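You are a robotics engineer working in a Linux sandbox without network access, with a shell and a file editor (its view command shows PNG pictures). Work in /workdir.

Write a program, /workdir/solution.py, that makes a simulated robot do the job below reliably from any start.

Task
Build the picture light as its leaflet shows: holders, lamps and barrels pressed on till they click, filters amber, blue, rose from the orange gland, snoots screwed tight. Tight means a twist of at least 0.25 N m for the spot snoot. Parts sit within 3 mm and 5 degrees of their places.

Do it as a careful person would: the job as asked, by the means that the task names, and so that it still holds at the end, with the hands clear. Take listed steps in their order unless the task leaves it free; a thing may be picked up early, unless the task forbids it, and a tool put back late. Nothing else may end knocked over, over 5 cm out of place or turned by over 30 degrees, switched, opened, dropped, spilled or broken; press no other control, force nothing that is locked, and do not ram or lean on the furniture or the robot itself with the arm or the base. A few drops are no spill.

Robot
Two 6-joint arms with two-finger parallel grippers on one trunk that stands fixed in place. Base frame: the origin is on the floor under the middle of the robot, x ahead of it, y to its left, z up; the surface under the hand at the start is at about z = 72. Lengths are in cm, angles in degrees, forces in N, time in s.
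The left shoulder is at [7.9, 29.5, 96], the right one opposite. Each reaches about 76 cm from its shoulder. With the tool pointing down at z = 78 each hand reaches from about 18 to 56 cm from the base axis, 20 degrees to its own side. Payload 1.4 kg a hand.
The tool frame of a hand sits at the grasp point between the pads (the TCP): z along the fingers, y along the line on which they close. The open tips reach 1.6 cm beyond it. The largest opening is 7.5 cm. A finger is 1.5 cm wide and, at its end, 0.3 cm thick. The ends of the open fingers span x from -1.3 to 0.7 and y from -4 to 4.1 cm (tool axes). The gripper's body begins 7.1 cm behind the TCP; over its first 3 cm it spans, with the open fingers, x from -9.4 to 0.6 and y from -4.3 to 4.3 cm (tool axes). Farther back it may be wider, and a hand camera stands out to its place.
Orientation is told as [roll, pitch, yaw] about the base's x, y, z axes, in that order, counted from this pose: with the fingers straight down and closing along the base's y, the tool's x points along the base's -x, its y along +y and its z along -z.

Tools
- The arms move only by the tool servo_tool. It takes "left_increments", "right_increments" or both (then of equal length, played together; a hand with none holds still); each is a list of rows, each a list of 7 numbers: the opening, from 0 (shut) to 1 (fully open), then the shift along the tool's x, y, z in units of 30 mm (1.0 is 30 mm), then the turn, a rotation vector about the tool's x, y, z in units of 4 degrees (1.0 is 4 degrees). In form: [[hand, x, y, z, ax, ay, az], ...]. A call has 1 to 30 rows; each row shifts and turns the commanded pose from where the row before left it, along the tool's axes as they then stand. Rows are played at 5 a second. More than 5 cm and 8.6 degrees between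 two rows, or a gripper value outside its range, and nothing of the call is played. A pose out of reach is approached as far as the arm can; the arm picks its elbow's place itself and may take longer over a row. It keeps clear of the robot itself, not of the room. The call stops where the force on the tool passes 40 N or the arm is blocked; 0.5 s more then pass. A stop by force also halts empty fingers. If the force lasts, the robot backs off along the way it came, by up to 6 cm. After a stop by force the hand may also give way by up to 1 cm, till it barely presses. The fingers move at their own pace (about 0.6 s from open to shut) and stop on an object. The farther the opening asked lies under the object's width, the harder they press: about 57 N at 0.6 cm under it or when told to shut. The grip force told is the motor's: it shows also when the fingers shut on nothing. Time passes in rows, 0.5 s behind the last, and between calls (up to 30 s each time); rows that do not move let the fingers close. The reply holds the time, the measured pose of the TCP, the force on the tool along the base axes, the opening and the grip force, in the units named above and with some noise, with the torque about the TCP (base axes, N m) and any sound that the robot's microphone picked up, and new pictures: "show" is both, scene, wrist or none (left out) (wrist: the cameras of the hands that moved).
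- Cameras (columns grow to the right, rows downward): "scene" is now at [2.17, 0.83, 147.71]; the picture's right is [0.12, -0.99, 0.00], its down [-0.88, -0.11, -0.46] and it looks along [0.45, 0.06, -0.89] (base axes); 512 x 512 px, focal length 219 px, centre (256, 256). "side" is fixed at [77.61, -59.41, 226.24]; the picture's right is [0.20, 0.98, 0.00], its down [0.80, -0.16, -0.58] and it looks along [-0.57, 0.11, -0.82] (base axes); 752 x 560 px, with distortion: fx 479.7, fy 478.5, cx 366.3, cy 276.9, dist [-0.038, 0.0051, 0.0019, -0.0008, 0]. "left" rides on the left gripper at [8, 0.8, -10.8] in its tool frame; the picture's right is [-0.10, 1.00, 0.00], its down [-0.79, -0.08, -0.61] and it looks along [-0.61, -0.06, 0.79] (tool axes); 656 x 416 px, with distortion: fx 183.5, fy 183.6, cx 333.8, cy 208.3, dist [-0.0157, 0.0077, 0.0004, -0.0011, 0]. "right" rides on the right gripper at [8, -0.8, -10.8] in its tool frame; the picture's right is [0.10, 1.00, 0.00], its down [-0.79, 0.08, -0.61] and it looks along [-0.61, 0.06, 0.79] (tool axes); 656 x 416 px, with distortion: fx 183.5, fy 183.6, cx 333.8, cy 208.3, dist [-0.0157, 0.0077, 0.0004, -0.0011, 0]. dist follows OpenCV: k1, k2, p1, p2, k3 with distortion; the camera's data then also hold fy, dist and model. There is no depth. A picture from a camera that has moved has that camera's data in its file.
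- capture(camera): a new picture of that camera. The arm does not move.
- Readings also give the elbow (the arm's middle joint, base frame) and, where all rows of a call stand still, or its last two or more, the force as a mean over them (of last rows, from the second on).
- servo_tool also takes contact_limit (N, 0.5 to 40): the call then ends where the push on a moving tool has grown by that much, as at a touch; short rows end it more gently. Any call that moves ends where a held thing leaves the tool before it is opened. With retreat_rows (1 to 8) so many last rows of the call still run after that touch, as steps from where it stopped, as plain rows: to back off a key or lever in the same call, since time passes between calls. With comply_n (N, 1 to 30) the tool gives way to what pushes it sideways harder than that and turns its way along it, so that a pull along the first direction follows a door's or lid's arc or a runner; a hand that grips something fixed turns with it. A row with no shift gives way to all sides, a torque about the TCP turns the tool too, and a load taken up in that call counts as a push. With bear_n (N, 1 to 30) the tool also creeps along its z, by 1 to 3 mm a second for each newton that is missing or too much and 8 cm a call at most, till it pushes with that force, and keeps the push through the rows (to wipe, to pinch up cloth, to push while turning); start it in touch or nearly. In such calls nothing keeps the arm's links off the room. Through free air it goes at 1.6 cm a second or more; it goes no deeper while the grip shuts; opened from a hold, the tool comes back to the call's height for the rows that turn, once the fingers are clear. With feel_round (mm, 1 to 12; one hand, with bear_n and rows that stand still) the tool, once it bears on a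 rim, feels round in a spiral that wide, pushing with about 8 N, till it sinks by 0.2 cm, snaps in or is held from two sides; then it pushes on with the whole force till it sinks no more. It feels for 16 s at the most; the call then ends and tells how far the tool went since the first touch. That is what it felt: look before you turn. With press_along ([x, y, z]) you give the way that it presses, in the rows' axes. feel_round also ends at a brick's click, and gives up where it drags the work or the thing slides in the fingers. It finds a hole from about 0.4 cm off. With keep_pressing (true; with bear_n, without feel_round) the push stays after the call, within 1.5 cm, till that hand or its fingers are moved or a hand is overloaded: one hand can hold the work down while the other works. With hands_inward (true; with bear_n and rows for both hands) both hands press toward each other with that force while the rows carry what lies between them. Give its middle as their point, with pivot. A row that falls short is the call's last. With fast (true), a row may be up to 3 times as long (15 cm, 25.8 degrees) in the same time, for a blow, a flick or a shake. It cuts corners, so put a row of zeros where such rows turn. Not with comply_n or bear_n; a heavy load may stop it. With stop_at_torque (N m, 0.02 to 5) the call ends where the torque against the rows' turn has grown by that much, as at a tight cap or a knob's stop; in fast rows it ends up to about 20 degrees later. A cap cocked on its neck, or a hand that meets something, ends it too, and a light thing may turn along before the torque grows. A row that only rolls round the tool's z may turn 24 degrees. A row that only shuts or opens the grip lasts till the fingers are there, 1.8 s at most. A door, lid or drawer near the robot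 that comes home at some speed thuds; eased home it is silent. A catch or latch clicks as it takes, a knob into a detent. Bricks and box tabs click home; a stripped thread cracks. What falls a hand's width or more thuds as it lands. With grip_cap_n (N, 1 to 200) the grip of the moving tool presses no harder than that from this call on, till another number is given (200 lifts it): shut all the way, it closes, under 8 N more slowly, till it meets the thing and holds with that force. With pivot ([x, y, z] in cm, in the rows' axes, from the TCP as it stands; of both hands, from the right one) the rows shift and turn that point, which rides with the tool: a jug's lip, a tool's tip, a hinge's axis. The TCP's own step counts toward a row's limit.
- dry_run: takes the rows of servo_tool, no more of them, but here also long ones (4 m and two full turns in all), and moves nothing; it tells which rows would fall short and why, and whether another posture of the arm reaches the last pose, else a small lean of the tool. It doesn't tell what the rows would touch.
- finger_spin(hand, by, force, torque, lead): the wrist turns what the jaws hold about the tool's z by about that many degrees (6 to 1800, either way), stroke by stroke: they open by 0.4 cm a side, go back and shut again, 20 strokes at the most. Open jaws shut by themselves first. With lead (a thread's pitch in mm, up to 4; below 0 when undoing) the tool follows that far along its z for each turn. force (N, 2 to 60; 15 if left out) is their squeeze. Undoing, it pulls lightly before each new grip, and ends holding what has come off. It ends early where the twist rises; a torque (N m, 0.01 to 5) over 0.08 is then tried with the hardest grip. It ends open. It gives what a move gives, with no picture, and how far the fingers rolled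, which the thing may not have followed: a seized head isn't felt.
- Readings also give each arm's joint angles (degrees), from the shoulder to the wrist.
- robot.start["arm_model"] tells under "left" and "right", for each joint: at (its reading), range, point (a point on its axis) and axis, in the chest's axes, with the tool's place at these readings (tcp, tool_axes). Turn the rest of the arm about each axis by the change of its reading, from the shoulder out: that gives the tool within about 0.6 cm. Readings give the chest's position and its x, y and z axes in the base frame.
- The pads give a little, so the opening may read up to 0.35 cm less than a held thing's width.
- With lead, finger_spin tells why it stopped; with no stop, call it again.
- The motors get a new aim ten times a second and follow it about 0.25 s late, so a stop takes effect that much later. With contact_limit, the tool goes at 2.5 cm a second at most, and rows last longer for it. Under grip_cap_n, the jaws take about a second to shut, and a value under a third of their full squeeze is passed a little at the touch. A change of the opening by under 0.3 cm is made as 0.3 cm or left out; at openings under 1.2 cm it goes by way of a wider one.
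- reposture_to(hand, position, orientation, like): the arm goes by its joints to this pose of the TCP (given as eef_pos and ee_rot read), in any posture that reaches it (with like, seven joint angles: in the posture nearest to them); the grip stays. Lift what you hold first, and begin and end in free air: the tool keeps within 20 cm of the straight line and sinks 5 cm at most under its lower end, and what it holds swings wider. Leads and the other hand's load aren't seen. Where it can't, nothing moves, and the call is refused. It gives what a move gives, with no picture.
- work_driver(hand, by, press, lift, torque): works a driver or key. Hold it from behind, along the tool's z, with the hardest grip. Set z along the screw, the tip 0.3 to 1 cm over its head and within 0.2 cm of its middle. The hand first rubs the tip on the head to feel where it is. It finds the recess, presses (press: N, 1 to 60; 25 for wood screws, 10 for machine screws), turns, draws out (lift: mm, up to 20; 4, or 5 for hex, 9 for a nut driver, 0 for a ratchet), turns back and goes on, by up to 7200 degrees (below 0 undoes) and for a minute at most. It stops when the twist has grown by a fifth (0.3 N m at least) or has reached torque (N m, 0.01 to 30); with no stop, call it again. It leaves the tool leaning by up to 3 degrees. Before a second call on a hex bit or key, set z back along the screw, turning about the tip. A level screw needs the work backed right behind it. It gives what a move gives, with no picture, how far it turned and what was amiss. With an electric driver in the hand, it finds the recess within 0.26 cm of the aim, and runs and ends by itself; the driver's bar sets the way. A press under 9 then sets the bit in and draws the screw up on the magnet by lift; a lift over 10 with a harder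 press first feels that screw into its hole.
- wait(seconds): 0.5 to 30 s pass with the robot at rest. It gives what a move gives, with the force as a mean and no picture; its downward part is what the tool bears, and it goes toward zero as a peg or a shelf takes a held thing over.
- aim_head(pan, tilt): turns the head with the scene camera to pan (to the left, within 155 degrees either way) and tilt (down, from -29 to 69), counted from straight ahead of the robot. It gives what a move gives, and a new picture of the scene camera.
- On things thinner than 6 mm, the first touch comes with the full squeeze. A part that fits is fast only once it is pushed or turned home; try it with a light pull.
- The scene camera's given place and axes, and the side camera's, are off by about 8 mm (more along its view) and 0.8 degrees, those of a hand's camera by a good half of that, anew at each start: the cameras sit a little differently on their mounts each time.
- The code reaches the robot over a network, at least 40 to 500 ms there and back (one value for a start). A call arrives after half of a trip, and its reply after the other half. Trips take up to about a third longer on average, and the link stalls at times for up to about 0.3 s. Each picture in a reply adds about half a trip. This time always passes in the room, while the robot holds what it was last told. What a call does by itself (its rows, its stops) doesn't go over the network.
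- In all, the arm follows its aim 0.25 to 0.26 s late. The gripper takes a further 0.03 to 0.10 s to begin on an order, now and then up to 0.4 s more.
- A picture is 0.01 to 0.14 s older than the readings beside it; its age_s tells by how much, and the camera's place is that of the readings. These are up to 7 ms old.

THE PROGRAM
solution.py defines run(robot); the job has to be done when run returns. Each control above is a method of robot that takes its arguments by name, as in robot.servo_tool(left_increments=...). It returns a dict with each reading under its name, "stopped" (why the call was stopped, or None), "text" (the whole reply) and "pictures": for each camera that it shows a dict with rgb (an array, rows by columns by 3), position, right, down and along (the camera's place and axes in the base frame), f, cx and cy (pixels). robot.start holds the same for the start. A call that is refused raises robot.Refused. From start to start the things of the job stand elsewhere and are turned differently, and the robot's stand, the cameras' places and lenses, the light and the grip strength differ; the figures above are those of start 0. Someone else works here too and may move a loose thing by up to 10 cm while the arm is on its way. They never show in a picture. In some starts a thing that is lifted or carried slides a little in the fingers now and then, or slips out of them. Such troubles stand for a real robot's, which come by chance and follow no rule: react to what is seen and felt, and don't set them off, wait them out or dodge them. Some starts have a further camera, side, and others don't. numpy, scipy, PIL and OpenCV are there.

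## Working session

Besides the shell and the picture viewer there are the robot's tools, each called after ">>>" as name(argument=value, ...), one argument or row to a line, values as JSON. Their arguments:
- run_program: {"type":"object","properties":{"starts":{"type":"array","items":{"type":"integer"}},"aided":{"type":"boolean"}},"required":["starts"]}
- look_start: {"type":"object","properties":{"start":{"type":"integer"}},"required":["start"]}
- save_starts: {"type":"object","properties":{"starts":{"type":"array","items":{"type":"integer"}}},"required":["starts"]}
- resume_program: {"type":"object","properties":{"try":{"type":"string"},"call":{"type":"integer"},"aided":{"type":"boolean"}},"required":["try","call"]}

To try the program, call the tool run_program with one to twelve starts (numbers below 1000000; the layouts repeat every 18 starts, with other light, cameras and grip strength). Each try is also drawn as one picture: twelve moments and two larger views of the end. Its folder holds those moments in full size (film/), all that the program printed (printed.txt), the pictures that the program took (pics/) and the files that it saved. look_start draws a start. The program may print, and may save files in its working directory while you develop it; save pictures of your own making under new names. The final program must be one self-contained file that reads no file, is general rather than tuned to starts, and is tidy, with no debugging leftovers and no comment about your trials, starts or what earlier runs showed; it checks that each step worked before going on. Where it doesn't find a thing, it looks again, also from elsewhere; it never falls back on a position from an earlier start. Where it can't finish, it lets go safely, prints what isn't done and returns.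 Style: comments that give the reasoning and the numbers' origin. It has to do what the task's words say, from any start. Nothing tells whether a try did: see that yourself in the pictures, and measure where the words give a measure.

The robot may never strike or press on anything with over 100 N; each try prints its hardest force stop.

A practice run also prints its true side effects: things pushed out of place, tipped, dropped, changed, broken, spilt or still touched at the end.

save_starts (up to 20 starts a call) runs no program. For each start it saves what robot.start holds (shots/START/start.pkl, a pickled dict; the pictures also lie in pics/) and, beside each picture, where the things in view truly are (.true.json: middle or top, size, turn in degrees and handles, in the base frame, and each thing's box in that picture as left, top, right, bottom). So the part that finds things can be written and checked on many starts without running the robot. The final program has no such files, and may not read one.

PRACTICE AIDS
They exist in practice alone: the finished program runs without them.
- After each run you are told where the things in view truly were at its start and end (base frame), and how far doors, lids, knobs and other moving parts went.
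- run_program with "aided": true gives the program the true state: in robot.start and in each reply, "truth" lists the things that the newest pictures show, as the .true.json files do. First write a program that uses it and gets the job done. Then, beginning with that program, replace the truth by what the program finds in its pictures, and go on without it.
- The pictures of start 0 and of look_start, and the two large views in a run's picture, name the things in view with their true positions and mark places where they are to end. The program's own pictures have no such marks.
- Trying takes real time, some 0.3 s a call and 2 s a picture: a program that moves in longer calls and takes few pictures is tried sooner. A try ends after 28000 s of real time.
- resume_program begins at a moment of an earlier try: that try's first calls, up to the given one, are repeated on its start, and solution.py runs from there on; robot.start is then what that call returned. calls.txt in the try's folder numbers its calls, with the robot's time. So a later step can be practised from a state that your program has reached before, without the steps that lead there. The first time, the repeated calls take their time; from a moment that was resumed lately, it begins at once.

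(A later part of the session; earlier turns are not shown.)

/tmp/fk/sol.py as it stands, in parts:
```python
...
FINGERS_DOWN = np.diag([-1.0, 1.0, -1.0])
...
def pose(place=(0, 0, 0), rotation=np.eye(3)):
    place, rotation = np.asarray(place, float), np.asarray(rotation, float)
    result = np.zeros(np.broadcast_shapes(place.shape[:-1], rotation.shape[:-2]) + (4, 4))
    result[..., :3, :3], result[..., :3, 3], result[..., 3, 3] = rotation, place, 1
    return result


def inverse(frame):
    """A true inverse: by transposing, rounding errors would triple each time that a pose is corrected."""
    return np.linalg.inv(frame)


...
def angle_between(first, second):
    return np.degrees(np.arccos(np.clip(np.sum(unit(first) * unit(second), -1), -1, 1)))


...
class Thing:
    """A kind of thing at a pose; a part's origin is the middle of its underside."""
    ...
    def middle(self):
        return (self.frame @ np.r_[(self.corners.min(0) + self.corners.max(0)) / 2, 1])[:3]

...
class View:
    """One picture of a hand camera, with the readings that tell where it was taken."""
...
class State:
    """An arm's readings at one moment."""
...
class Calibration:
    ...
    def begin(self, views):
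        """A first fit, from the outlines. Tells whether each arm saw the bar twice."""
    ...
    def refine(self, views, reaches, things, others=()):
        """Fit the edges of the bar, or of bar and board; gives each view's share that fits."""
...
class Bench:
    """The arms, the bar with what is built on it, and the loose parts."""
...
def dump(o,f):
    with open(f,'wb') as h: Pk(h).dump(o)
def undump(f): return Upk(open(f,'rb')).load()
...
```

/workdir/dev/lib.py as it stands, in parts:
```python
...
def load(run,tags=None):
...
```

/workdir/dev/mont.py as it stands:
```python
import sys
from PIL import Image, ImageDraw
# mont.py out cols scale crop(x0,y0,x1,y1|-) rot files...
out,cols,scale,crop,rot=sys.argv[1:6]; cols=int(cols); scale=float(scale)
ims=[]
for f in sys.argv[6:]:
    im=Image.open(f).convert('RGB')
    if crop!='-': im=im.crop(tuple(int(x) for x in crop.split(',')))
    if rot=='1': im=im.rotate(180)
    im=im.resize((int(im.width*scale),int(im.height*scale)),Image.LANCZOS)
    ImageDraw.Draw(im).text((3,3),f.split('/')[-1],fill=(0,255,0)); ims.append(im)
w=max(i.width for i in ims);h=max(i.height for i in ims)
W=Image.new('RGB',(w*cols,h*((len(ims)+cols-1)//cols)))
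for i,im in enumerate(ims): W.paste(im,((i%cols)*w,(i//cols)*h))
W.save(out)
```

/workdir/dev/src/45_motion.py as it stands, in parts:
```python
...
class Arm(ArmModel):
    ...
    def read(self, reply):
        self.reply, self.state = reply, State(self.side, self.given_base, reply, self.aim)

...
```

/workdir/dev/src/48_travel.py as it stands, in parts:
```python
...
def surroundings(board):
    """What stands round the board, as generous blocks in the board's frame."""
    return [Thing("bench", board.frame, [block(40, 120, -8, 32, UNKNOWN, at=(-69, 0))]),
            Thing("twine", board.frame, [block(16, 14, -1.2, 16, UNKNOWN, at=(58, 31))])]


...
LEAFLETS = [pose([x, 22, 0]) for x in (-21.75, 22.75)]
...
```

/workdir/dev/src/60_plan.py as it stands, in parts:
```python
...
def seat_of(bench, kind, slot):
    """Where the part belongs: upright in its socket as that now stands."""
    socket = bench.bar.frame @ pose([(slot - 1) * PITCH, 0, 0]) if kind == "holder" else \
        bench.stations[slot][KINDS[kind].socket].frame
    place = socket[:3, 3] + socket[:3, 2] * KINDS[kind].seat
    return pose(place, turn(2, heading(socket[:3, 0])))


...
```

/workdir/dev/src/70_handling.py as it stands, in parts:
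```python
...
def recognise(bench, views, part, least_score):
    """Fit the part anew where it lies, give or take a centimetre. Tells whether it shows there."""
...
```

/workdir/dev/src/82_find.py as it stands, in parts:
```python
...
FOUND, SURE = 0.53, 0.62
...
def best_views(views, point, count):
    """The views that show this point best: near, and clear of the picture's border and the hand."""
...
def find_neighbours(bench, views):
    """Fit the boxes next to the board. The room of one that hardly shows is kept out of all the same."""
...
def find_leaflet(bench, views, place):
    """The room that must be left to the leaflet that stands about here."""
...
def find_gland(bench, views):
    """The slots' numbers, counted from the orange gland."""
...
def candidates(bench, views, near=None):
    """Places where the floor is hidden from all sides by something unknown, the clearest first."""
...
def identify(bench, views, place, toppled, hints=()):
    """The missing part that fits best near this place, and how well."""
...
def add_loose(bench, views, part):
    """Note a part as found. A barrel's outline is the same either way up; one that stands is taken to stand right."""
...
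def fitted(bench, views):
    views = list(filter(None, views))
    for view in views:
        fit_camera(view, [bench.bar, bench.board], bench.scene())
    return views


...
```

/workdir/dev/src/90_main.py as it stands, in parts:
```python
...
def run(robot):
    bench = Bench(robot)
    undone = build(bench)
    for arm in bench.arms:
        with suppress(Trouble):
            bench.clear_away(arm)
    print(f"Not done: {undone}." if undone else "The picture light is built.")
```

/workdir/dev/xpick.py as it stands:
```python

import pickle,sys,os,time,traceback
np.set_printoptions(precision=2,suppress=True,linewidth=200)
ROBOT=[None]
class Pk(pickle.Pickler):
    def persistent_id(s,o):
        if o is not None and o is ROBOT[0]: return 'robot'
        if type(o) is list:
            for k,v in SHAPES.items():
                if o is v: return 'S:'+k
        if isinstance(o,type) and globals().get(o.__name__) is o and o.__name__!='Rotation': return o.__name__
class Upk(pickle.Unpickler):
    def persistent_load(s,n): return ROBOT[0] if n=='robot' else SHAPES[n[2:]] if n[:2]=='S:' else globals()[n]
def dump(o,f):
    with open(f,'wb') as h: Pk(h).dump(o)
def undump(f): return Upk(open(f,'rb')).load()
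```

View /workdir/dev/m.png

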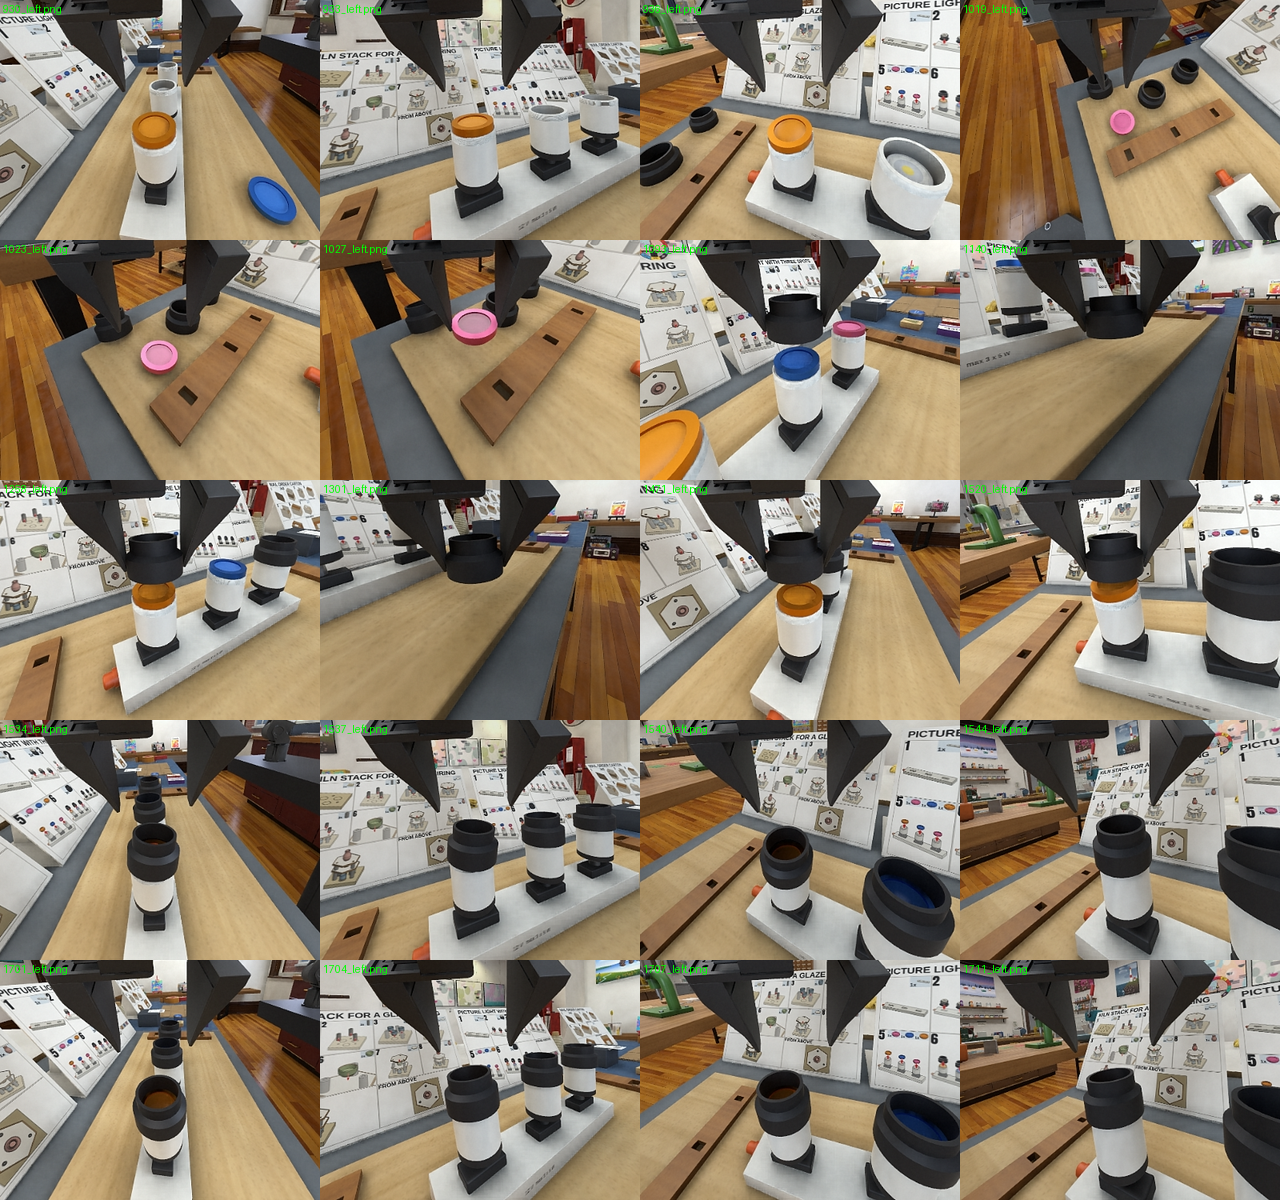

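```bash
cd /workdir; cat dev/src/50_calib.py dev/src/48_travel.py dev/src/27_hand.py; cat dev/off.py
```

```text
# ---------------------------------------------------------------------------
# Finding the bar and the board, and with them the arms' errors
# ---------------------------------------------------------------------------

BARE_BOARD = Thing("board", pose([40, 0, BOARD_TOP]), [block(200, 200, -1, 0, WOOD)])


def flat_pose(numbers):
    return pose([numbers[0], numbers[1], BOARD_TOP], turn(2, numbers[2]))


def ground(height, cell=0.5):
    """A grid of points at this height over all that the arms can reach."""
    return np.stack(np.meshgrid(np.arange(5, 85, cell), np.arange(-70, 70, cell), [height],
                                indexing="ij"), -1)[:, :, 0]


def wood_and_white(view, points):
    """Which of the points show wood, which white, and which lie in the picture at all."""
    pixels = view.pixels(points)
    seen = view.inside(pixels)
    red, green, blue = np.moveaxis(view.sample(pixels) + 1, -1, 0)
    # Under all casts the board's blue is 0.4 to 0.65 of its red; the floor has less green.
    wood = seen & (blue < 0.72 * red) & (blue > 0.33 * red) & (green > 0.72 * red)
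    white = seen & (blue > 0.78 * red) & (green > (np.median(green[wood]) if wood.any() else 255))
    return wood, white, seen


def best_match(points, layers, size):
    """Lay a pattern on the grid at all places and turns; gives the best score and its pose.

    Each layer is (evidence, weight, function that tells the pattern's cells from how far
    they lie along and across). Both patterns lie roughly across the robot.
    """
    cell = points[1, 0, 0] - points[0, 0, 0]
    span = np.arange(-int(size / cell), int(size / cell) + 1) * cell
    offsets = np.stack(np.meshgrid(span, span, indexing="ij"), -1)
    matches = []
    for yaw in np.arange(-114, -65, 1.5):
        along, across = np.abs(np.moveaxis(offsets @ turn(2, yaw)[:2, :2], -1, 0))
        masks = [cells(along, across) for _, _, cells in layers]
        score = sum(cv2.filter2D(evidence.astype(np.float32), -1, weight * mask / mask.sum(), borderType=0)
                    for (evidence, weight, _), mask in zip(layers, masks))
        matches.append((score.max(), *points[np.unravel_index(score.argmax(), score.shape)][:2], yaw))
    return max(matches)[0], np.array(max(matches)[1:])


def spot_bar(view):
    """How well and where this view shows the bar: a white strip with three slots, amid wood."""
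    points = ground(BOARD_TOP + BAR_HEIGHT)
    wood, white, seen = wood_and_white(view, points)
    return best_match(points, [
        (1.0 * white - wood, 1, lambda x, y: (x < 16.5) & (y < 3.4)),
        (1.0 * wood - white, 1, lambda x, y: (x < 20) & (y < 7.5) & ((x > 17.5) | (y > 5))),
        (seen & ~white, 0.7, lambda x, y: (x < 16) & (y < 0.8) & (np.abs(wrapped(x, PITCH)) < 1.8))], 22)


def spot_board(views):
    """Where the views together have the board: a field of wood with none round it."""
    points = ground(BOARD_TOP)
    woods, _, seen = np.sum([wood_and_white(view, points) for view in views], 0)
    share = woods / np.maximum(seen, 1)
    return best_match(points, [
        (share, 1, lambda x, y: (x < 39.6) & (y < 15.8) & (y > 13)),
        (share, 1, lambda x, y: (x < 39.6) & (y < 15.8) & (x > 37)),
        (share, -1, lambda x, y: (x < 39.6) & (y < 18.5) & (y > 15.8)),
        (share, -1, lambda x, y: (x < 42.5) & (y < 15.8) & (x > 39.6))], 48)[1]


class Calibration:
    """Fits both arms' errors and the places of the bar and the board to the pictures."""

    def __init__(self, arms):
        self.arms = arms
        self.bar, self.board = (Thing(kind, pose()) for kind in ("bar", "board"))
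        self.numbers = np.r_[ArmModel.USUAL, ArmModel.USUAL, np.zeros(6)]
        self.spread = np.r_[ArmModel.SPREAD, ArmModel.SPREAD, [10.0] * 6]

    def cameras(self, views, numbers):
        for arm, errors in zip(self.arms, (numbers[:18], numbers[18:36])):
            arm.adopt(errors)
        return [view.arm.true_pose(view.state) @ view.arm.mount for view in views]

    def improve(self, views, misses, scale):
        prior = np.r_[ArmModel.USUAL, ArmModel.USUAL, self.numbers[36:]]
        self.numbers = robust_step(misses, self.numbers, self.spread, scale, prior)
        self.cameras([], self.numbers)
        self.bar.frame, self.board.frame = flat_pose(self.numbers[36:39]), flat_pose(self.numbers[39:])
        for view in views:
            view.place()

    def begin(self, views):
        """A first fit, from the outlines. Tells whether each arm saw the bar twice."""
        scores, places = (np.array(column) for column in zip(*map(spot_bar, views)))
        # A full match scores 2.7. Before this fit, true matches agree within some 7 cm.
        agreeing = (np.linalg.norm(places[:, None, :2] - places[:, :2], axis=-1) < 7) & (scores > 1)
        chosen = agreeing[np.argmax(agreeing @ scores)]
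        spotted = [(view, place) for view, place, good in zip(views, places, chosen) if good]
        if any(sum(view.arm is arm for view, _ in spotted) < 2 for arm in self.arms):
            return False
        self.numbers[36:39] = np.median(places[chosen], 0)
        slots = np.array([[-PITCH, 0, BAR_HEIGHT], [PITCH, 0, BAR_HEIGHT]])
        targets = np.array([view.pixels(apply(flat_pose(place), slots)) for view, place in spotted])

        def misses(numbers):
            points = apply(flat_pose(numbers[36:39]), slots)
            cameras = self.cameras([view for view, _ in spotted], numbers)
            return (np.array([view.pixels(points, camera)
                              for (view, _), camera in zip(spotted, cameras)]) - targets).ravel()

        for scale in (15, 8, 5, 5):
            self.improve(views, misses, scale)
        self.refine(views, (8, 6, 4, 3), [self.bar])
        self.numbers[39:] = spot_board(views)
        self.board.frame = flat_pose(self.numbers[39:])
        self.refine(views, (9, 7, 5, 4, 3, 2), [self.bar, self.board])
        return True

    def refine(self, views, reaches, things, others=()):
        """Fit the edges of the bar, or of bar and board; gives each view's share that fits."""
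        around = [*others, self.bar, self.board if self.board in things else BARE_BOARD]
        for reach in reaches:
            edges = [[Edges(view, thing, around, reach, 6) for thing in things] for view in views]

            def by_view(numbers):
                frames = flat_pose(numbers[36:39]), flat_pose(numbers[39:])
                cameras = self.cameras(views, numbers)
                return [np.concatenate([own.misses(frame, camera) for own, frame in zip(pair, frames)])
                        for pair, camera in zip(edges, cameras)]

            self.improve(views, lambda numbers: np.concatenate(by_view(numbers)), max(reach / 2.5, 0.7))
        return np.array([np.sum(np.abs(misses) < 1) / max(sum(own.shown for own in pair), 1)
                         for misses, pair in zip(by_view(self.numbers), edges)])


# ---------------------------------------------------------------------------
# Travelling clear of the room and of the robot itself
# ---------------------------------------------------------------------------

def surroundings(board):
    """What stands round the board, as generous blocks in the board's frame."""
    return [Thing("bench", board.frame, [block(40, 120, -8, 32, UNKNOWN, at=(-69, 0))]),
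            Thing("twine", board.frame, [block(16, 14, -1.2, 16, UNKNOWN, at=(58, 31))])]


# The two leaflets lean back behind the board: their places in its frame, give or take 4 cm, and
# a solid that takes in one of them with all that is behind it and 8 mm to spare.
LEAFLETS = [pose([x, 22, 0]) for x in (-21.75, 22.75)]
LEAFLET_ROOM = [Solid([(x, y, z) for x in (-23.5, 23.5)
                       for y, z in ((-0.9, -1.2), (15.6, 26.2), (30, 26.2), (30, -1.2))], UNKNOWN)]


def unseen_leaflet(board, place):
    """The room to keep out of while a leaflet has not been seen: as if it stood as near as it can."""
    return Thing("leaflet", board.frame @ shifted(place, -4 * Y), LEAFLET_ROOM)


# The robot aims a hand no nearer to its beam and its arms' feet than these boxes let these balls
# come (centre in the tool frame, radius). They fit what dry_run answers to within 0.7 cm.
TRUNK = Thing("trunk", pose(), [block(32, 86, 79.3, 85.5, HAND),
                                *(block(21.6, 8, 80, 100.5, HAND, at=(0, y)) for y in (-29.5, 29.5))])
HAND_BALLS = np.array([[8.8, 0, -12, 1.8], [-4.4, 0, -17.3, 3.5], *(
    [x, side * y, z, radius] for side in (-1, 1) for x, y, z, radius in (
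        (-0.1, 3.6, 0.8, 1.5), (-1.2, 4, -5, 3.1), (-7.6, 4.2, -6.2, 2.9), (9.8, 2.3, -12.8, 0.1)))])


def trunk_room(arm, joints):
    frames = joint_frames(arm.given_base, joints - arm.errors[:6])
    centres = np.concatenate([apply(frames[6], HAND_BALLS[:, :3]), apply(frames[3], X[None])], -2)
    beyond = np.array([np.maximum(box.corners.min(0) - centres, centres - box.corners.max(0)) for box in TRUNK.solids])
    return (np.linalg.norm(np.maximum(beyond, 0), axis=-1) - np.r_[HAND_BALLS[:, 3], 5.8]).min((0, -1))


def limbs(arm):
    frames = joint_frames(arm.base, arm.joints)
    held = [arm.held.at(frames[6] @ arm.held.grip)] if arm.held else []
    return [Thing("hand", frames[6], hand_solids(arm.state.width)), *held,
            *(Thing("arm", frames[k], solids) for k, solids in LIMBS.items())]


def arm_room(arm, joints, width, things, carried=np.zeros((0, 3)), enough=3.0):
    """The room that the arm has at these joints, with carried points given in the tool frame."""
    frames = joint_frames(arm.base, joints)
    points = apply(frames[6], np.concatenate([hand_points(width), carried]))
    balls = np.concatenate([apply(frames[k], centres) for k, centres in LIMB_BALLS.items()], -2)
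    radii = np.r_[np.zeros(points.shape[-2]), np.full(balls.shape[-2], 4.5)]
    return clearance(np.concatenate([points, balls], -2), things, radii, enough)


def route(arm, goal, things, carried=np.zeros((0, 3))):
    """Corners of a short way to the goal joints that keeps clear of the things."""
    start, width = arm.joints, max(arm.state.width, arm.opening)
    ends = arm_room(arm, np.array([start, goal]), width, things, carried)

    def margin(corners):
        """How fast the room grows along the way from either end, till it is 2.5 cm."""
        steps = np.concatenate([np.linspace(first, last, int(np.abs(last - first).max() / 2.5) + 2)
                                for first, last in zip(corners, corners[1:])])
        if trunk_room(arm, steps).min() < min(trunk_room(arm, steps[[0, -1]]).min() - 0.3, 1):
            return -np.inf
        places, rooms = forward(arm.base, steps)[:, :3, 3], arm_room(arm, steps, width, things, carried)
        gone = np.linalg.norm(places[:, None] - places[[0, -1]], axis=-1) + 1e-3
        growth = np.max((rooms[:, None] - ends + 0.2) / gone, 1)
        return growth[rooms < 2.5].min(initial=np.inf)

    def tucked(joints, share):
        return joints + share * (np.array([joints[0], 0, 100, 55, 0, joints[5]]) - joints)

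    def detours(joints):
        """Ways out from one end: none, tucked in, raised by the shoulder, or straight up."""
        ups = list(backward(arm.base, shifted(forward(arm.base, joints), np.outer([5, 10, 15], Z))))
        ways = [[], *([tucked(joints, share)] for share in (0.3, 0.6, 1)),
                *([joints + degrees * np.array([0, -1, 0.3, 0.5, 0, 0])] for degrees in (8, 16, 28)),
                ups[:1], ups[:2], ups, [ups[0], tucked(ups[0], 0.6)], [*ups[:2], tucked(ups[1], 0.6)]]
        return [way for way in ways if all(joint_room(corner) >= min(joint_room(joints), 0) for corner in way)]

    ways = [[start, *first, *last[::-1], goal] for first in detours(start) for last in detours(goal)]
    ways.sort(key=lambda way: np.abs(np.diff(way, axis=0) * [1, 1, 1, 0.6, 0.6, 0.5]).max(1).sum())
    # The shortest way that gets clear briskly; failing that, the one that gets clear best.
    tight, refusals = [], 0
    for way in ways:
        growth = margin(way)
        if growth >= 0.3 and refusals < 12:
            if arm.allows(way[1:]):
                return way[1:]
            refusals += 1
        elif 0 < growth < 0.3:
            tight.append((growth, way))
    for _, way in sorted(tight, key=lambda pair: -pair[0])[:4]:
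        if arm.allows(way[1:]):
            return way[1:]
    raise Trouble("no clear way leads there")


def viewpoints(arm, target, distance, lean, yaw):
    """Joints that show the target in the clear part of the picture, nearest to the wish first."""
    leans, yaws, extra = (grid.ravel() for grid in np.meshgrid(
        np.arange(-20, 81, 10), np.arange(-130, 131, 10), [0, 4, 9]))
    axes = turn(2, yaws) @ turn(1, -leans) @ FINGERS_DOWN
    # 16 degrees off the fingers' direction, the target shows 45 rows above their tips.
    sight = arm.given_mount[:3, 3] + np.outer(distance + extra, turn(1, -16) @ Z)
    joints = backward(arm.base, pose(target - (axes @ sight[..., None])[..., 0], axes))
    cost = np.abs(leans - lean) + 0.5 * np.abs(yaws - yaw) + 4 * extra
    order = np.argsort(cost, kind="stable")
    return joints[order[joint_room(joints[order]) > 3]]

# The hand in the tool frame, from the gripper's data and its outline in its own camera.
FULL_OPENING = 7.5
FINGER = np.array([(0.7, 0, 1.6), (-0.9, 0, 1.6), (0.7, 0.35, 1.6), (-0.9, 0.35, 1.6),
                   (0.7, 0, -7), (0.7, 2.4, -6), (-9.3, 0, -5.8), (-9.3, 2.4, -5.8)])
HAND_BODY = [block(10, 9.6, -10.1, -7.1, HAND, at=(-4.4, 0)), block(6.4, 6.4, -20, -10, HAND, at=(-4.4, 0)),
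             block(3, 3.6, -13.4, -9.8, HAND, at=(8.6, 0)), block(9, 2, -13.6, -11.6, HAND, at=(3, 0))]


def hand_solids(width):
    return [Solid((FINGER + [0, width / 2, 0]) * [1, side, 1], HAND) for side in (-1, 1)] + HAND_BODY


def outline(solids, spacing):
    """Points along the edges of the solids."""
    points = [np.linspace(first, last, int(np.linalg.norm(last - first) / spacing) + 2)
              for solid in solids for first, last in solid.edge_ends]
    points = np.concatenate(points)
    return points[np.sort(np.unique(np.round(points / (0.25 * spacing)), axis=0, return_index=True)[1])]


FINGER_POINTS = outline([Solid(FINGER, HAND)], 1.5)
# Besides the edges, the body's face between the fingers, which a part could poke into.
BODY_POINTS = np.concatenate([outline(HAND_BODY, 3.0), [(x, y, -7.1) for x in (-6, -3) for y in (-1.6, 1.6)]])


def finger_points(width):
    finger = FINGER_POINTS + [0, width / 2, 0]
    return np.concatenate([finger, finger * [1, -1, 1]])


def hand_points(width):
    return np.concatenate([finger_points(width), BODY_POINTS])


# The upper arm, forearm and wrist, each in the frame of the joint that it follows.
LIMBS = {1: [block(8, 9, -4, 30, HAND)],
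         2: [block(31, 8, -3, 10, HAND, at=(12.5, 0))],
         3: [block(8, 9, -11, 4, HAND)],
         4: [block(9, 7, -6, 4, HAND)]}
LIMB_BALLS = {2: np.array([[16, 0, 6], [20, 0, 6]]), 3: np.array([[0, 0, 0], [0, 0, -4]]), 4: np.zeros((1, 3))}
"""offline bench from truth"""
exec(open('/workdir/dev/lib.py').read())
ALL=pickle.load(open('/workdir/dev/alltruth.pkl','rb'))
NAMES={'lamp holder':'holder','spot lamp':'lamp','spot barrel':'barrel','spot snoot':'snoot','rose filter':'rose','blue filter':'blue','amber filter':'amber'}
BOARDS=pickle.load(open('/workdir/dev/boards.pkl','rb')) if os.path.exists('/workdir/dev/boards.pkl') else {}
class Dummy:
    def __init__(s,n): s.start=pickle.load(open(f'/workdir/shots/{n}/start.pkl','rb'))
def offline(n,seed=0):
    rng=np.random.default_rng(seed);B=Bench(Dummy(n));T=ALL[n%18]
    b=[t for t in T if t['name']=='ceiling bar'][0]
    B.bar.frame=pose([*b['centre'][:2],BOARD_TOP],turn(2,b['yaw']))@pose([.9,0,0])
    if b['yaw']>0: B.bar.frame=B.bar.frame@pose(rotation=turn(2,180))
    B.board.frame=B.bar.frame@pose([0,-2.06,0])
    B.around=surroundings(B.board)
    for t in T:
        if t['name'] in NAMES:
            k=NAMES[t['name']];tilt=t.get('tilt') or 0
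            R=turn(2,t['yaw']) if tilt<5 else turn(2,rng.uniform(0,360))@turn(1,tilt)@turn(2,90 if 60<tilt<75 else 0)
            p=Thing(k,pose(rotation=R));p.frame=shifted(p.frame,np.array(t['centre'])-p.middle);B.loose.append(p)
    return B
Bench.bar_lost=False;Bench.last_place=None;Arm.clicks=0;Arm.task=None;Arm.failed=[]
def _ga(s,n):
    if n=='friction': s.friction=FRICTION.copy();return s.friction
    raise AttributeError(n)
Arm.__getattr__=_ga
```

>>> save_starts(
  starts=[144,147,150,151,155],
)

```text
shots/144: start.pkl, pics/000_scene.true.json, pics/000_right.true.json, pics/000_left.true.json, pics/000_side.true.json
shots/147: start.pkl, pics/000_scene.true.json, pics/000_right.true.json, pics/000_left.true.json, pics/000_side.true.json
shots/150: start.pkl, pics/000_scene.true.json, pics/000_right.true.json, pics/000_left.true.json, pics/000_side.true.json
shots/151: start.pkl, pics/000_scene.true.json, pics/000_right.true.json, pics/000_left.true.json, pics/000_side.true.json
shots/155: start.pkl, pics/000_scene.true.json, pics/000_right.true.json, pics/000_left.true.json, pics/000_side.true.json
```

```bash
cd /workdir; for s in 144 151; do ls runs/049_start$s/pics | grep png | sort -n | tr '\n' ' ' | sed 's/\.png//g; s/_left/L/g; s/_right/R/g' | cut -c1-1100; echo; done; nproc; free -g | head -2
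```

```text
000L 000R 000_scene 000_side 008L 012L 015L 019L 022L 028R 032R 035R 039R 042R 046R 050R 053R 057R 060R 064R 067R 071R 077L 080L 084L 087L 091L 095L 101R 105R 108R 113R 118R 122R 125R 135R 153R 159R 163R 166R 180R 186R 190R 195R 201R 206R 212R 216R 223L 227L 231L 233L 249L 256L 260L 263L 266L 269L 273L 277L 284L 289R 295L 298L 311L 317L 322R 329L 331L 341L 354L 368L 371L 374L 380R 383R 386R 389R 392R 395R 398R 401R 406L 409L 413L 416L 419L 422L 426L 429L 432L 437R 440R 443R 446R 449R 452R 456R 459R 464L 467L 470L 473L 476L 479L 483L 486L 489L 495R 498R 502R 505R 508R 511R 514R 517R 522L 525L 528L 531L 534L 537L 543R 546R 549R 553R 556R 559R 562R 566R 569R 572R 575R 580L 583L 586L 589L 592L 595L 599L 602L 605L 608L 611L 614L 619R 622R 625R 629R 632R 635R 638R 641R 646L 649L 652L 655L 658L 661L 664L 667L 671L 676R 679R 682R 687L 690L 693L 700R 703R 706R 709R 712R 715R 718R 721R 726L 729L 732L 735L 738L 741L 745L 748L 751L 757R 760R 763R 766R 769R 772R 775R 778R 783L 786L 789L 792L 795L 799L 802L 805L 808L 811L 814L 817L 822R 826R 829R 832R 835R 838R 841R 844R 849L 852L 855L 858L 861L 8

000L 000R 000_scene 000_side 008L 011L 015L 018L 022L 028R 031R 035R 038R 042R 046R 049R 053R 056R 060R 063R 067R 070R 076L 080L 084L 087L 091L 095L 102R 105R 108R 112R 116R 119R 126L 130L 133L 137L 144R 150R 154R 157R 171R 179R 185R 189R 215R 223R 232R 235R 238R 242R 245R 248R 251R 254R 257R 261R 264R 267R 271R 274R 277R 280R 283R 286R 290R 293R 296R 299R 303R 306R 309R 312R 316R 319R 322R 325R 329R 332R 335R 338R 341R 344R 348R 351R 354R 357R 360R 363R 367R 370R 373R 376R 379R 382R 386R 389R 392R 395R 398R 401R 405R 408R 411R 414R 417R 420R 424R 427R 430R 433R 436R 439R 443R 446R 449R 452R 455R 458R 461R 465R 468R 471R 474R 477R 480R 484R 487R 490R 493R 496R 499R 502R 505R 509R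 512R 515R 

2
               total        used        free      shared  buff/cache   available
Mem:               3           0           3           0           0           3
```

```bash
cd /workdir/runs/049_start144/pics; python3 /workdir/dev/mont.py /workdir/dev/m.png 4 0.8 130,0,530,300 1 317_left.png 329_left.png 331_left.png 341_left.png 354_left.png 368_left.png 371_left.png 374_left.png 406_left.png 409_left.png 413_left.png 416_left.png 256_left.png 260_left.png 263_left.png 266_left.png 269_left.png 273_left.png 277_left.png 284_left.png; cd ../../049_start151/pics;  python3 /workdir/dev/mont.py /workdir/dev/m2.png 4 0.8 130,0,530,300 1 215_right.png 223_right.png 232_right.png 235_right.png 238_right.png 242_right.png 245_right.png 248_right.png 251_right.png 254_right.png 257_right.png 261_right.png; cat /workdir/dev/lib.py
```

```text
import glob,os,sys,pickle
_d='/workdir/dev/src'
for _f in sorted(glob.glob(_d+'/*.py')): exec(compile(open(_f).read(),_f,'exec'))
exec(open('/workdir/dev/xpick.py').read())
note=lambda *a:None
def overlay(view,things,others=(),scale=3,crop=None,found=None,label=None):
    im=cv2.resize(view.rgb[...,::-1],None,fx=scale,fy=scale,interpolation=cv2.INTER_CUBIC)
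    def dot(p,c):
        for x,y in (p+.5)*scale-.5: cv2.circle(im,(int(round(x*4)),int(round(y*4))),3,c,-1,cv2.LINE_8,2)
    for t in things:
        oth=[o for o in list(things)+list(others) if o is not t]
        if t.kind=='hand':
            for s in t.solids:
                for a,b in s.edge_ends: dot(np.clip(view.pixels(apply(t.frame,np.linspace(a,b,25))),-9,999),(255,255,0))
            continue
        p,n,c=Edges.expected(view,t,oth,3.0)
        dot(view.pixels(apply(t.frame,p)),(0,255,0))
    for e in found or []: dot(e.targets,(0,0,255))
    if crop is not None:
        x0,y0,x1,y1=[int(c) for c in crop];P=300*scale
        im=cv2.copyMakeBorder(im,P,P,P,P,0)[P+y0*scale:P+y1*scale,P+x0*scale:P+x1*scale].copy()
    cv2.putText(im,str(getattr(view,'i','')) if label is None else label,(3,12),0,.45,(0,255,255))
    return im
def sheet(ims,cols,out='/workdir/dev/m.png'):
    h=max(i.shape[0] for i in ims);w=max(i.shape[1] for i in ims)
    W=np.zeros((h*((len(ims)+cols-1)//cols),w*cols,3),np.uint8)
    for k,i in enumerate(ims): W[k//cols*h:k//cols*h+i.shape[0],k%cols*w:k%cols*w+i.shape[1]]=i
    cv2.imwrite(out,W)
def load(run,tags=None):
    log=pickle.load(open(run+'/log.pkl','rb'))
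    arms={s:ArmModel(s,log[0]['rep']) for s in('left','right')};V=[];last=None
    for i,e in enumerate(log):
        if 'left_eef_pos' in e['rep']: last=e
        if (tags is None or e.get('tag') in tags):
            for side,c in e['rep'].get('pictures',{}).items():
                if side in arms:
                    v=View(arms[side],c,State(side,arms[side].given_base,last['rep'],last['aim'].get(side)));v.i=i;v.last=last;v.entry=e;V.append(v)
    return log,arms,V
def loadcal(run,tags=('cal','survey')):
    log,arms,V=load(run,tags);C=Calibration([arms['left'],arms['right']]);f=run+'/cal2.pkl'
    if not os.path.exists(f):
        x=pickle.load(open(run+'/cal.pkl','rb'))
        if len(x)==30:
            W=load(run,('cal','survey'))[2]
            for v in W: v.arm=arms[v.arm.side]
            C.begin([v for v in W if v.entry['tag']=='cal']);[v.place() for v in W];print(C.refine(W,(7,5,4,3,2,2,1.5),[C.bar,C.board]));x=C.numbers
        pickle.dump(x,open(f,'wb'))
    C.numbers=pickle.load(open(f,'rb'));C.cameras([],C.numbers);C.bar.frame,C.board.frame=flat_pose(C.numbers[36:39]),flat_pose(C.numbers[39:])
    for v in V:v.place()
    return log,C,V
def captures(run,start=None):
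    """views of an experiment, each with .things and .held as the program had them before the picture"""
    run='/workdir/runs/'+run;log=pickle.load(open(run+'/log.pkl','rb'));st=pickle.load(open('/workdir/runs/'+start+'/log.pkl','rb'))[0]['rep'] if start else log[0]['rep'];V=[];last=None
    for i,e in enumerate(log):
        if 'left_eef_pos' in e['rep']: last=e
        if 'state' in e:
            side=e['kw']['camera'];S=e['state'];a=ArmModel(side,st);a.adopt(S['errors'][side]);a.base=S['base'][side]
            v=View(a,e['rep']['pictures'][side],State(side,a.given_base,last['rep'],last['aim'].get(side)));v.i=i;v.entry=e;v.things=[Thing(k,f) for k,f in S["things"] if k in SHAPES];v.held=a.held=None
            if side in S['held']: k,g=S['held'][side];v.held=a.held=Thing(k,v.tool@g);v.held.grip=g
            v.built=v.things[2:2+S['nbuilt']];V.append(v)
    return V
def around(v,p,r=45): c=v.pixels(np.array([p]))[0];return (c[0]-r,c[1]-r,c[0]+r,c[1]+r)
NAMES={'lamp holder':'holder','spot lamp':'lamp','spot barrel':'barrel','spot snoot':'snoot','rose filter':'rose','blue filter':'blue','amber filter':'amber'}
```

View /workdir/dev/m.png

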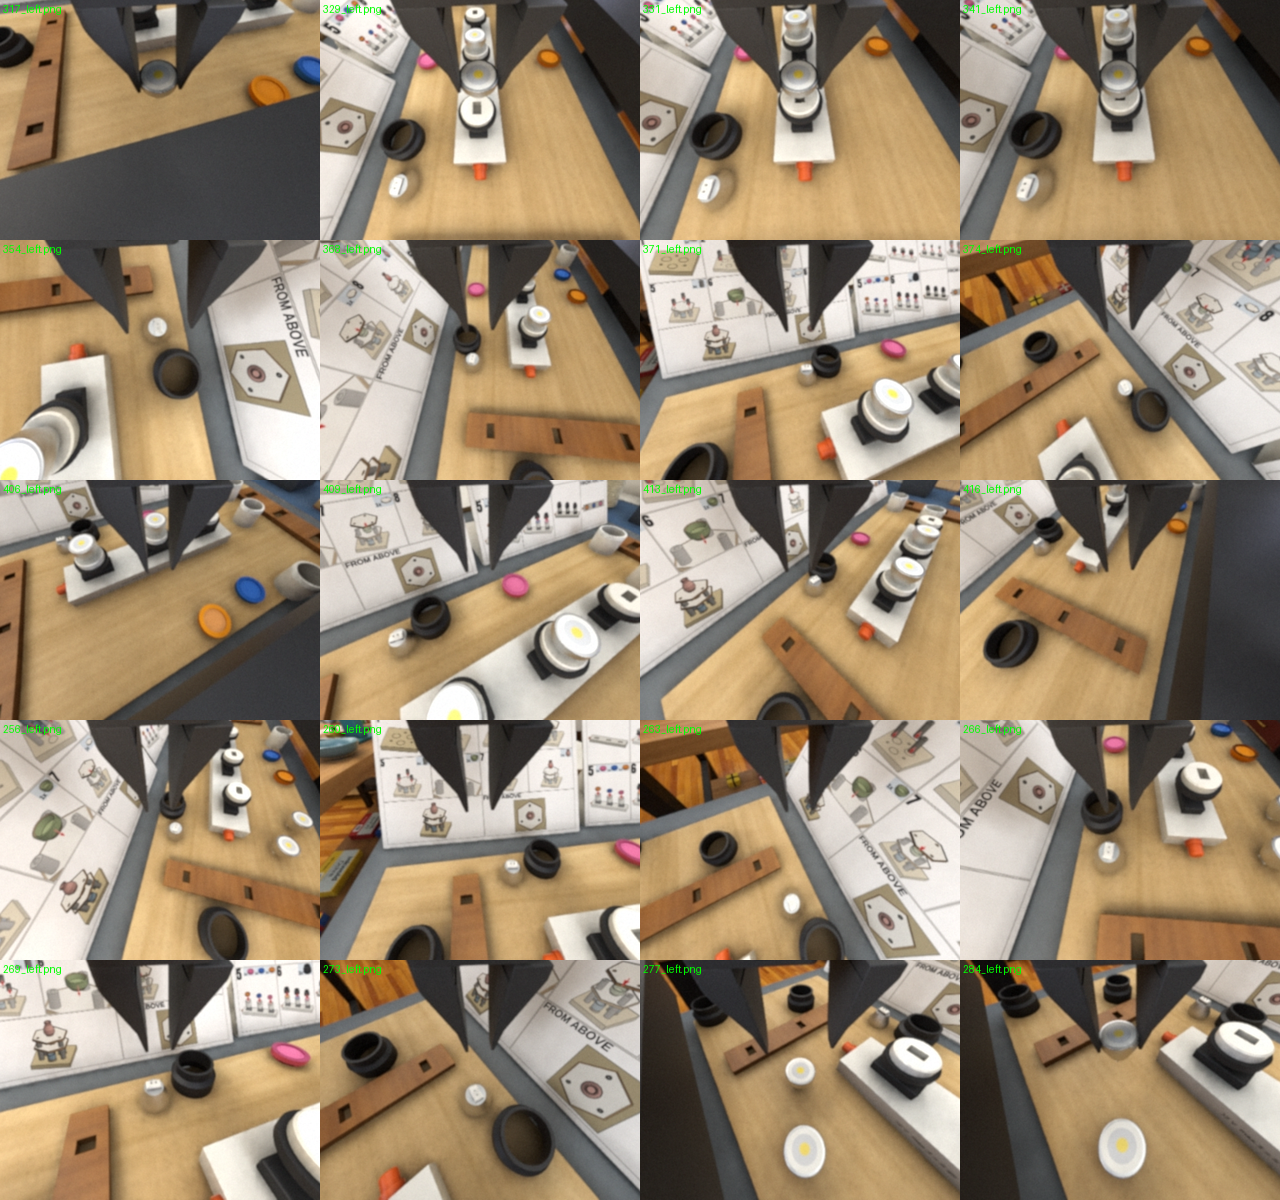

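View /workdir/dev/m2.png

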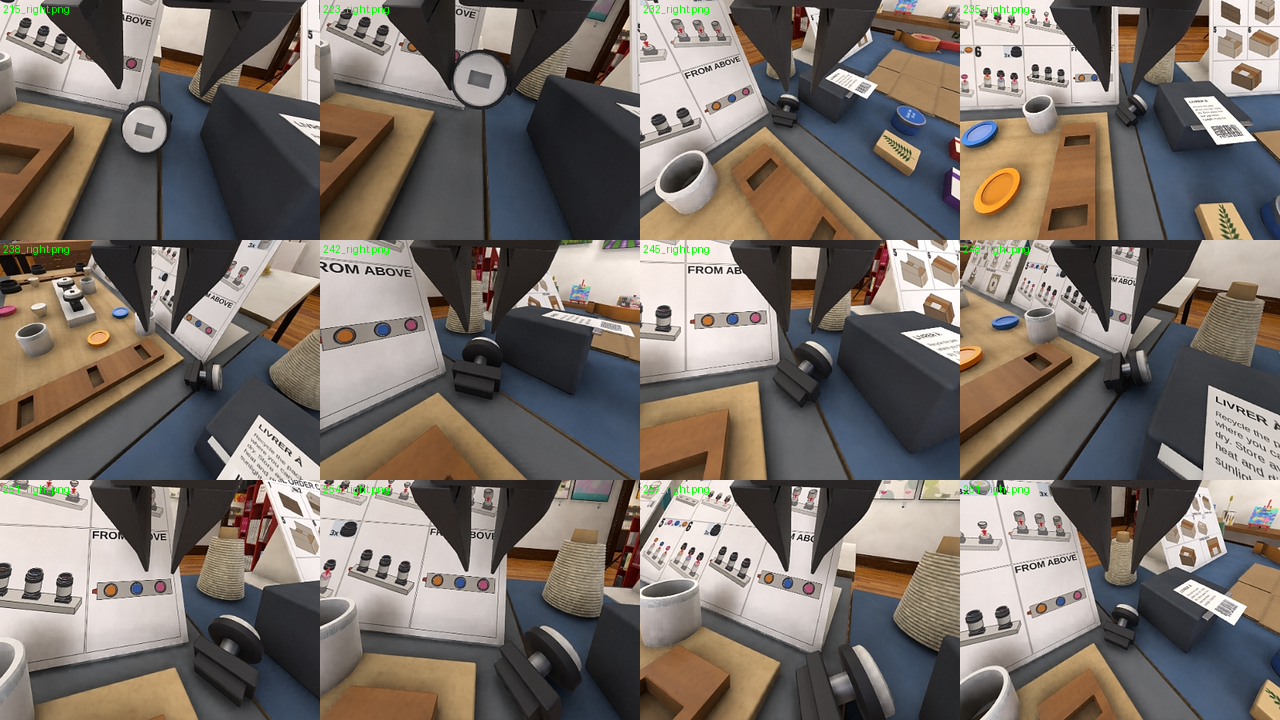

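```bash
cd /workdir; cat > dev/unaided.py <<'E'
"""offline bench from the pictures of an unaided run"""
exec(open('/workdir/dev/lib.py').read())
import json,re
class Dummy:
    def __init__(s,n): s.start=pickle.load(open(f'/workdir/shots/{n}/start.pkl','rb'))
def pic(B,run,name,width=7.5):
    f=f'/workdir/runs/{run}/pics/{name}';p=json.load(open(f+'.json'));p['rgb']=cv2.imread(f+'.png')[...,::-1].copy()
    side=name.split('_')[1];arm=B.arms[side=='right']
    ax=Rotation.from_matrix(np.stack([p[k] for k in('right','down','along')],1)).as_matrix()
    rd=pose(p['position'],ax)@inverse(arm.given_mount)
    rep={side+'_eef_pos':rd[:3,3],side+'_ee_rot':Rotation.from_matrix(rd[:3,:3]@FINGERS_DOWN.T).as_euler('xyz',degrees=True),side+'_width':width,side+'_grip_force':0,side+'_contact_force':[0,0,0],side+'_torque':[0,0,0]}
    v=View(arm,p,State(side,arm.given_base,rep,None));v.i=name;return v
def names(run,a=1,b=9999):
    L=sorted((int(f.split('_')[0]),f[:-4]) for f in os.listdir(f'/workdir/runs/{run}/pics') if f.endswith('.png') and ('left' in f or 'right' in f))
    return [n for k,n in L if a<=k<=b]
def bench_of(run,parts=True):
    n=int(run.split('start')[1]);ck=f'/workdir/runs/{run}/off.ck'
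    if os.path.exists(ck): return undump(ck)
    B=Bench(Dummy(n));N=names(run);V=[pic(B,run,k) for k in N[:24]]
    assert B.calibration.begin(V[:10]);[v.place() for v in V]
    print(B.calibration.refine(V,(7,5,4,3,2,2,1.5),[B.bar,B.board]))
    B.around=[*surroundings(B.board),*(find_leaflet(B,V,p) for p in LEAFLETS)]
    B.order=find_gland(B,V);find_neighbours(B,V)
    for place in candidates(B,V):
        s,p=identify(B,V,place,False)
        if s>SURE and angle_between(p.frame[:3,2],Z)<2: add_loose(B,V,p)
    for a in B.arms: a.reply={k:v for k,v in a.reply.items() if k!='pictures'};a.robot=None
    dump(B,ck);return B
def build_up(B,kinds,slots=(0,1,2)):
    for k in kinds:
        for s in slots:
            p=B.stations[s][k]=Thing(k,seat_of(B,k,s));p.fast=True;p.turned=0
E
cat > dev/t60.py <<'E'
exec(open('/workdir/dev/unaided.py').read())
t=time.time();B=bench_of(sys.argv[1]);print(sys.argv[1],B.order,B.bar.frame[:3,3],[(p.kind,p.middle.round(1)) for p in B.loose],B.missing,[(p.kind,p.middle.round(1)) for p in B.neighbours],time.time()-t)
E
(python3 dev/t60.py 049_start144 & python3 dev/t60.py 049_start151; wait; python3 dev/t60.py 049_start150) 2>&1 | cut -c1-900
```

```text
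[0.68 0.59 0.88 0.75 0.83 0.63 0.67 0.75 0.78 0.83 0.74 0.73 0.89 0.65 0.66 0.65 0.62 0.66 0.68 0.73 0.77 0.48 0.71 0.65]
049_start144 [0, 1, 2] [35.07  5.04 73.2 ] [('snoot', array([36.2, 36.7, 75. ])), ('barrel', array([ 35.9, -20. ,  75.7])), ('barrel', array([ 46.1, -23.6,  75.7])), ('snoot', array([19.8, 43.3, 75. ])), ('rose', array([46.1,  1.8, 73.9])), ('snoot', array([46.2, 18.3, 75. ])), ('holder', array([ 22.4, -23.2,  76.1])), ('holder', array([45.8, -9.5, 76. ])), ('lamp', array([26. , 22.6, 74.8])), ('lamp', array([22. , 16.5, 74.8])), ('amber', array([19.9,  2.3, 73.9])), ('blue', array([21.3, -6.5, 73.9])), ('barrel', array([ 18.7, -14.3,  75.7])), ('lamp', array([47.3, 29.7, 74.8]))] ['holder'] [('feeder', array([ 44.3, -51.8,  75.8])), ('stamp', array([ 30.2, -47.3,  73.2])), ('pastels', array([ 19. , -47.2,  73.1]))] 35.14894890785217
[0.66 0.75 0.92 0.82 0.81 0.82 0.72 0.77 0.88 0.74 0.86 0.37 0.83 0.81 0.68 0.62 0.8  0.77 0.87 0.55 0.89 0.62 0.83 0.57]
049_start151 [0, 1, 2] [50.93  6.78 73.2 ] [('rose', array([34.3,  6.9, 73.9])), ('snoot', array([42.5, 45.3, 75. ])), ('snoot', array([33.9, 25.3, 75. ])), ('amber', array([ 53.2, -18.2,  73.9])), ('lamp', array([42.7,  0.1, 74.9])), ('blue', array([ 61.5, -10.5,  73.9])), ('barrel', array([58.7,  5.4, 75.7])), ('snoot', array([60.9, 39.9, 75. ])), ('lamp', array([41.2, 25.2, 74.9])), ('barrel', array([ 64.2, -20.1,  75.7])), ('holder', array([ 41.1, -22. ,  76.1])), ('barrel', array([ 42. , -13.7,  75.7]))] ['holder', 'holder', 'lamp'] [('feeder', array([ 61.5, -49.5,  75.8])), ('stamp', array([ 47.2, -45.8,  73.2])), ('pastels', array([ 36. , -46. ,  73.1]))] 36.176761865615845
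[0.61 0.78 0.67 0.84 0.76 0.54 0.81 0.94 0.83 0.79 0.7  0.96 0.59 0.66 0.67 0.88 0.8  0.8  0.91 0.83 0.93 0.62 0.88 0.87]
049_start150 [0, 1, 2] [52.42 -2.86 73.2 ] [('blue', array([38.8,  8.4, 73.9])), ('barrel', array([ 48.8, -28.2,  75.7])), ('rose', array([40.5, 28.1, 73.9])), ('barrel', array([ 36.9, -15.4,  75.7])), ('snoot', array([51.5, 31.8, 75. ])), ('lamp', array([40.8, -2.4, 74.4])), ('holder', array([ 39. , -36.7,  76.9])), ('snoot', array([62.1, 33.4, 75. ])), ('amber', array([61.6, -1.9, 73.9])), ('barrel', array([ 39.6, -23.7,  75.7])), ('lamp', array([46.1, 17.3, 75. ])), ('snoot', array([ 63.9, -45.2,  73.8])), ('lamp', array([65.1, 15.5, 74.9]))] ['holder', 'holder'] [('feeder', array([ 62. , -59.4,  75.8])), ('stamp', array([ 48. , -54.3,  73.2])), ('pastels', array([ 37. , -53.8,  73.1]))] 36.14458918571472
```

```bash
cd /workdir; cat > dev/t61.py <<'E'
exec(open('/workdir/dev/unaided.py').read())
run='049_start144';B=bench_of(run);note=print
B.loose=[p for p in B.loose if p.kind not in('holder','lamp')];build_up(B,['holder']);build_up(B,['lamp'],(0,1))
print(B.missing)
V=fitted(B,[pic(B,run,k,2.0) for k in names(run,360,375)])
sn=min(B.loose,key=lambda p:np.linalg.norm(p.middle-[46,18,75]))
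for refit in (0,1):
    if refit: print(recognise(B,best_views(V,sn.middle,4),sn,.42),sn.middle)
    C=candidates(B,V,np.array([45,22,75.]));print('cands',np.round(C,1))
    for c in C[:3]:
        s,p=identify(B,V,c,True);print(round(s,2),p and (p.middle,angle_between(p.frame[:3,2],Z)))
    s,p=identify(B,V,np.array([45.1,21.4,73.2]),True);print('at truth',round(s,2),p and (p.middle,angle_between(p.frame[:3,2],Z)))
W=fitted(B,[pic(B,run,k,2.0) for k in names(run,380,423)])
print(len(W),'cands',np.round(candidates(B,W),1))
s,p=identify(B,W,np.array([45.1,21.4,73.2]),True);print('at truth',round(s,2),p and (p.middle,angle_between(p.frame[:3,2],Z)))
E
python3 dev/t61.py
```

```text
['lamp']
cands [[46.8 14.3 73.2]
 [34.6 22.5 73.2]
 [44.1 21.7 73.2]
 [48.9 33.8 72. ]
 [35.4 32.6 74.3]]
0 (array([49.43, 15.43, 74.99]), np.float64(178.43643984581638))
0 None
0 None
at truth 0 None
seen 3 0.69 [ 0.18 -1.13 -0.  ] [-0.13 -0.13 -0.  ]
True [46.38 17.18 75.  ]
cands [[45.2 21.2 73.2]
 [34.6 22.5 73.2]
 [48.9 33.8 72. ]
 [35.4 32.6 74.3]]
0.75 (array([45.01, 21.38, 74.77]), np.float64(179.9754402892874))
0 None
0 None
at truth 0.75 (array([45.01, 21.38, 74.77]), np.float64(179.9751852518705))
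14 cands [[ 44.7  20.7  73.2]
 [ 52.2 -30.1  72. ]
 [ 58.3 -37.5  72. ]
 [ 55.3 -34.6  72. ]
 [ 34.6  23.   73.2]
 [ 55.7 -31.1  72. ]
 [ 51.1 -26.6  72. ]
 [ 21.4 -43.7  72. ]
 [ 47.2  44.8  73.2]
 [ 16.4 -43.3  72. ]
 [ 33.4  34.   73.2]
 [ 47.6  22.8  73.2]
 [ 16.3  37.2  72. ]
 [ 42.2  18.2  73.2]
 [ 16.2  41.2  72. ]
 [ 54.6 -27.6  72. ]
 [ 44.1  46.7  72. ]
 [ 54.8 -38.1  72. ]
 [ 34.6 -27.   74.3]]
at truth 0.39 (array([45.9 , 20.88, 74.51]), np.float64(68.01752276962722))
```

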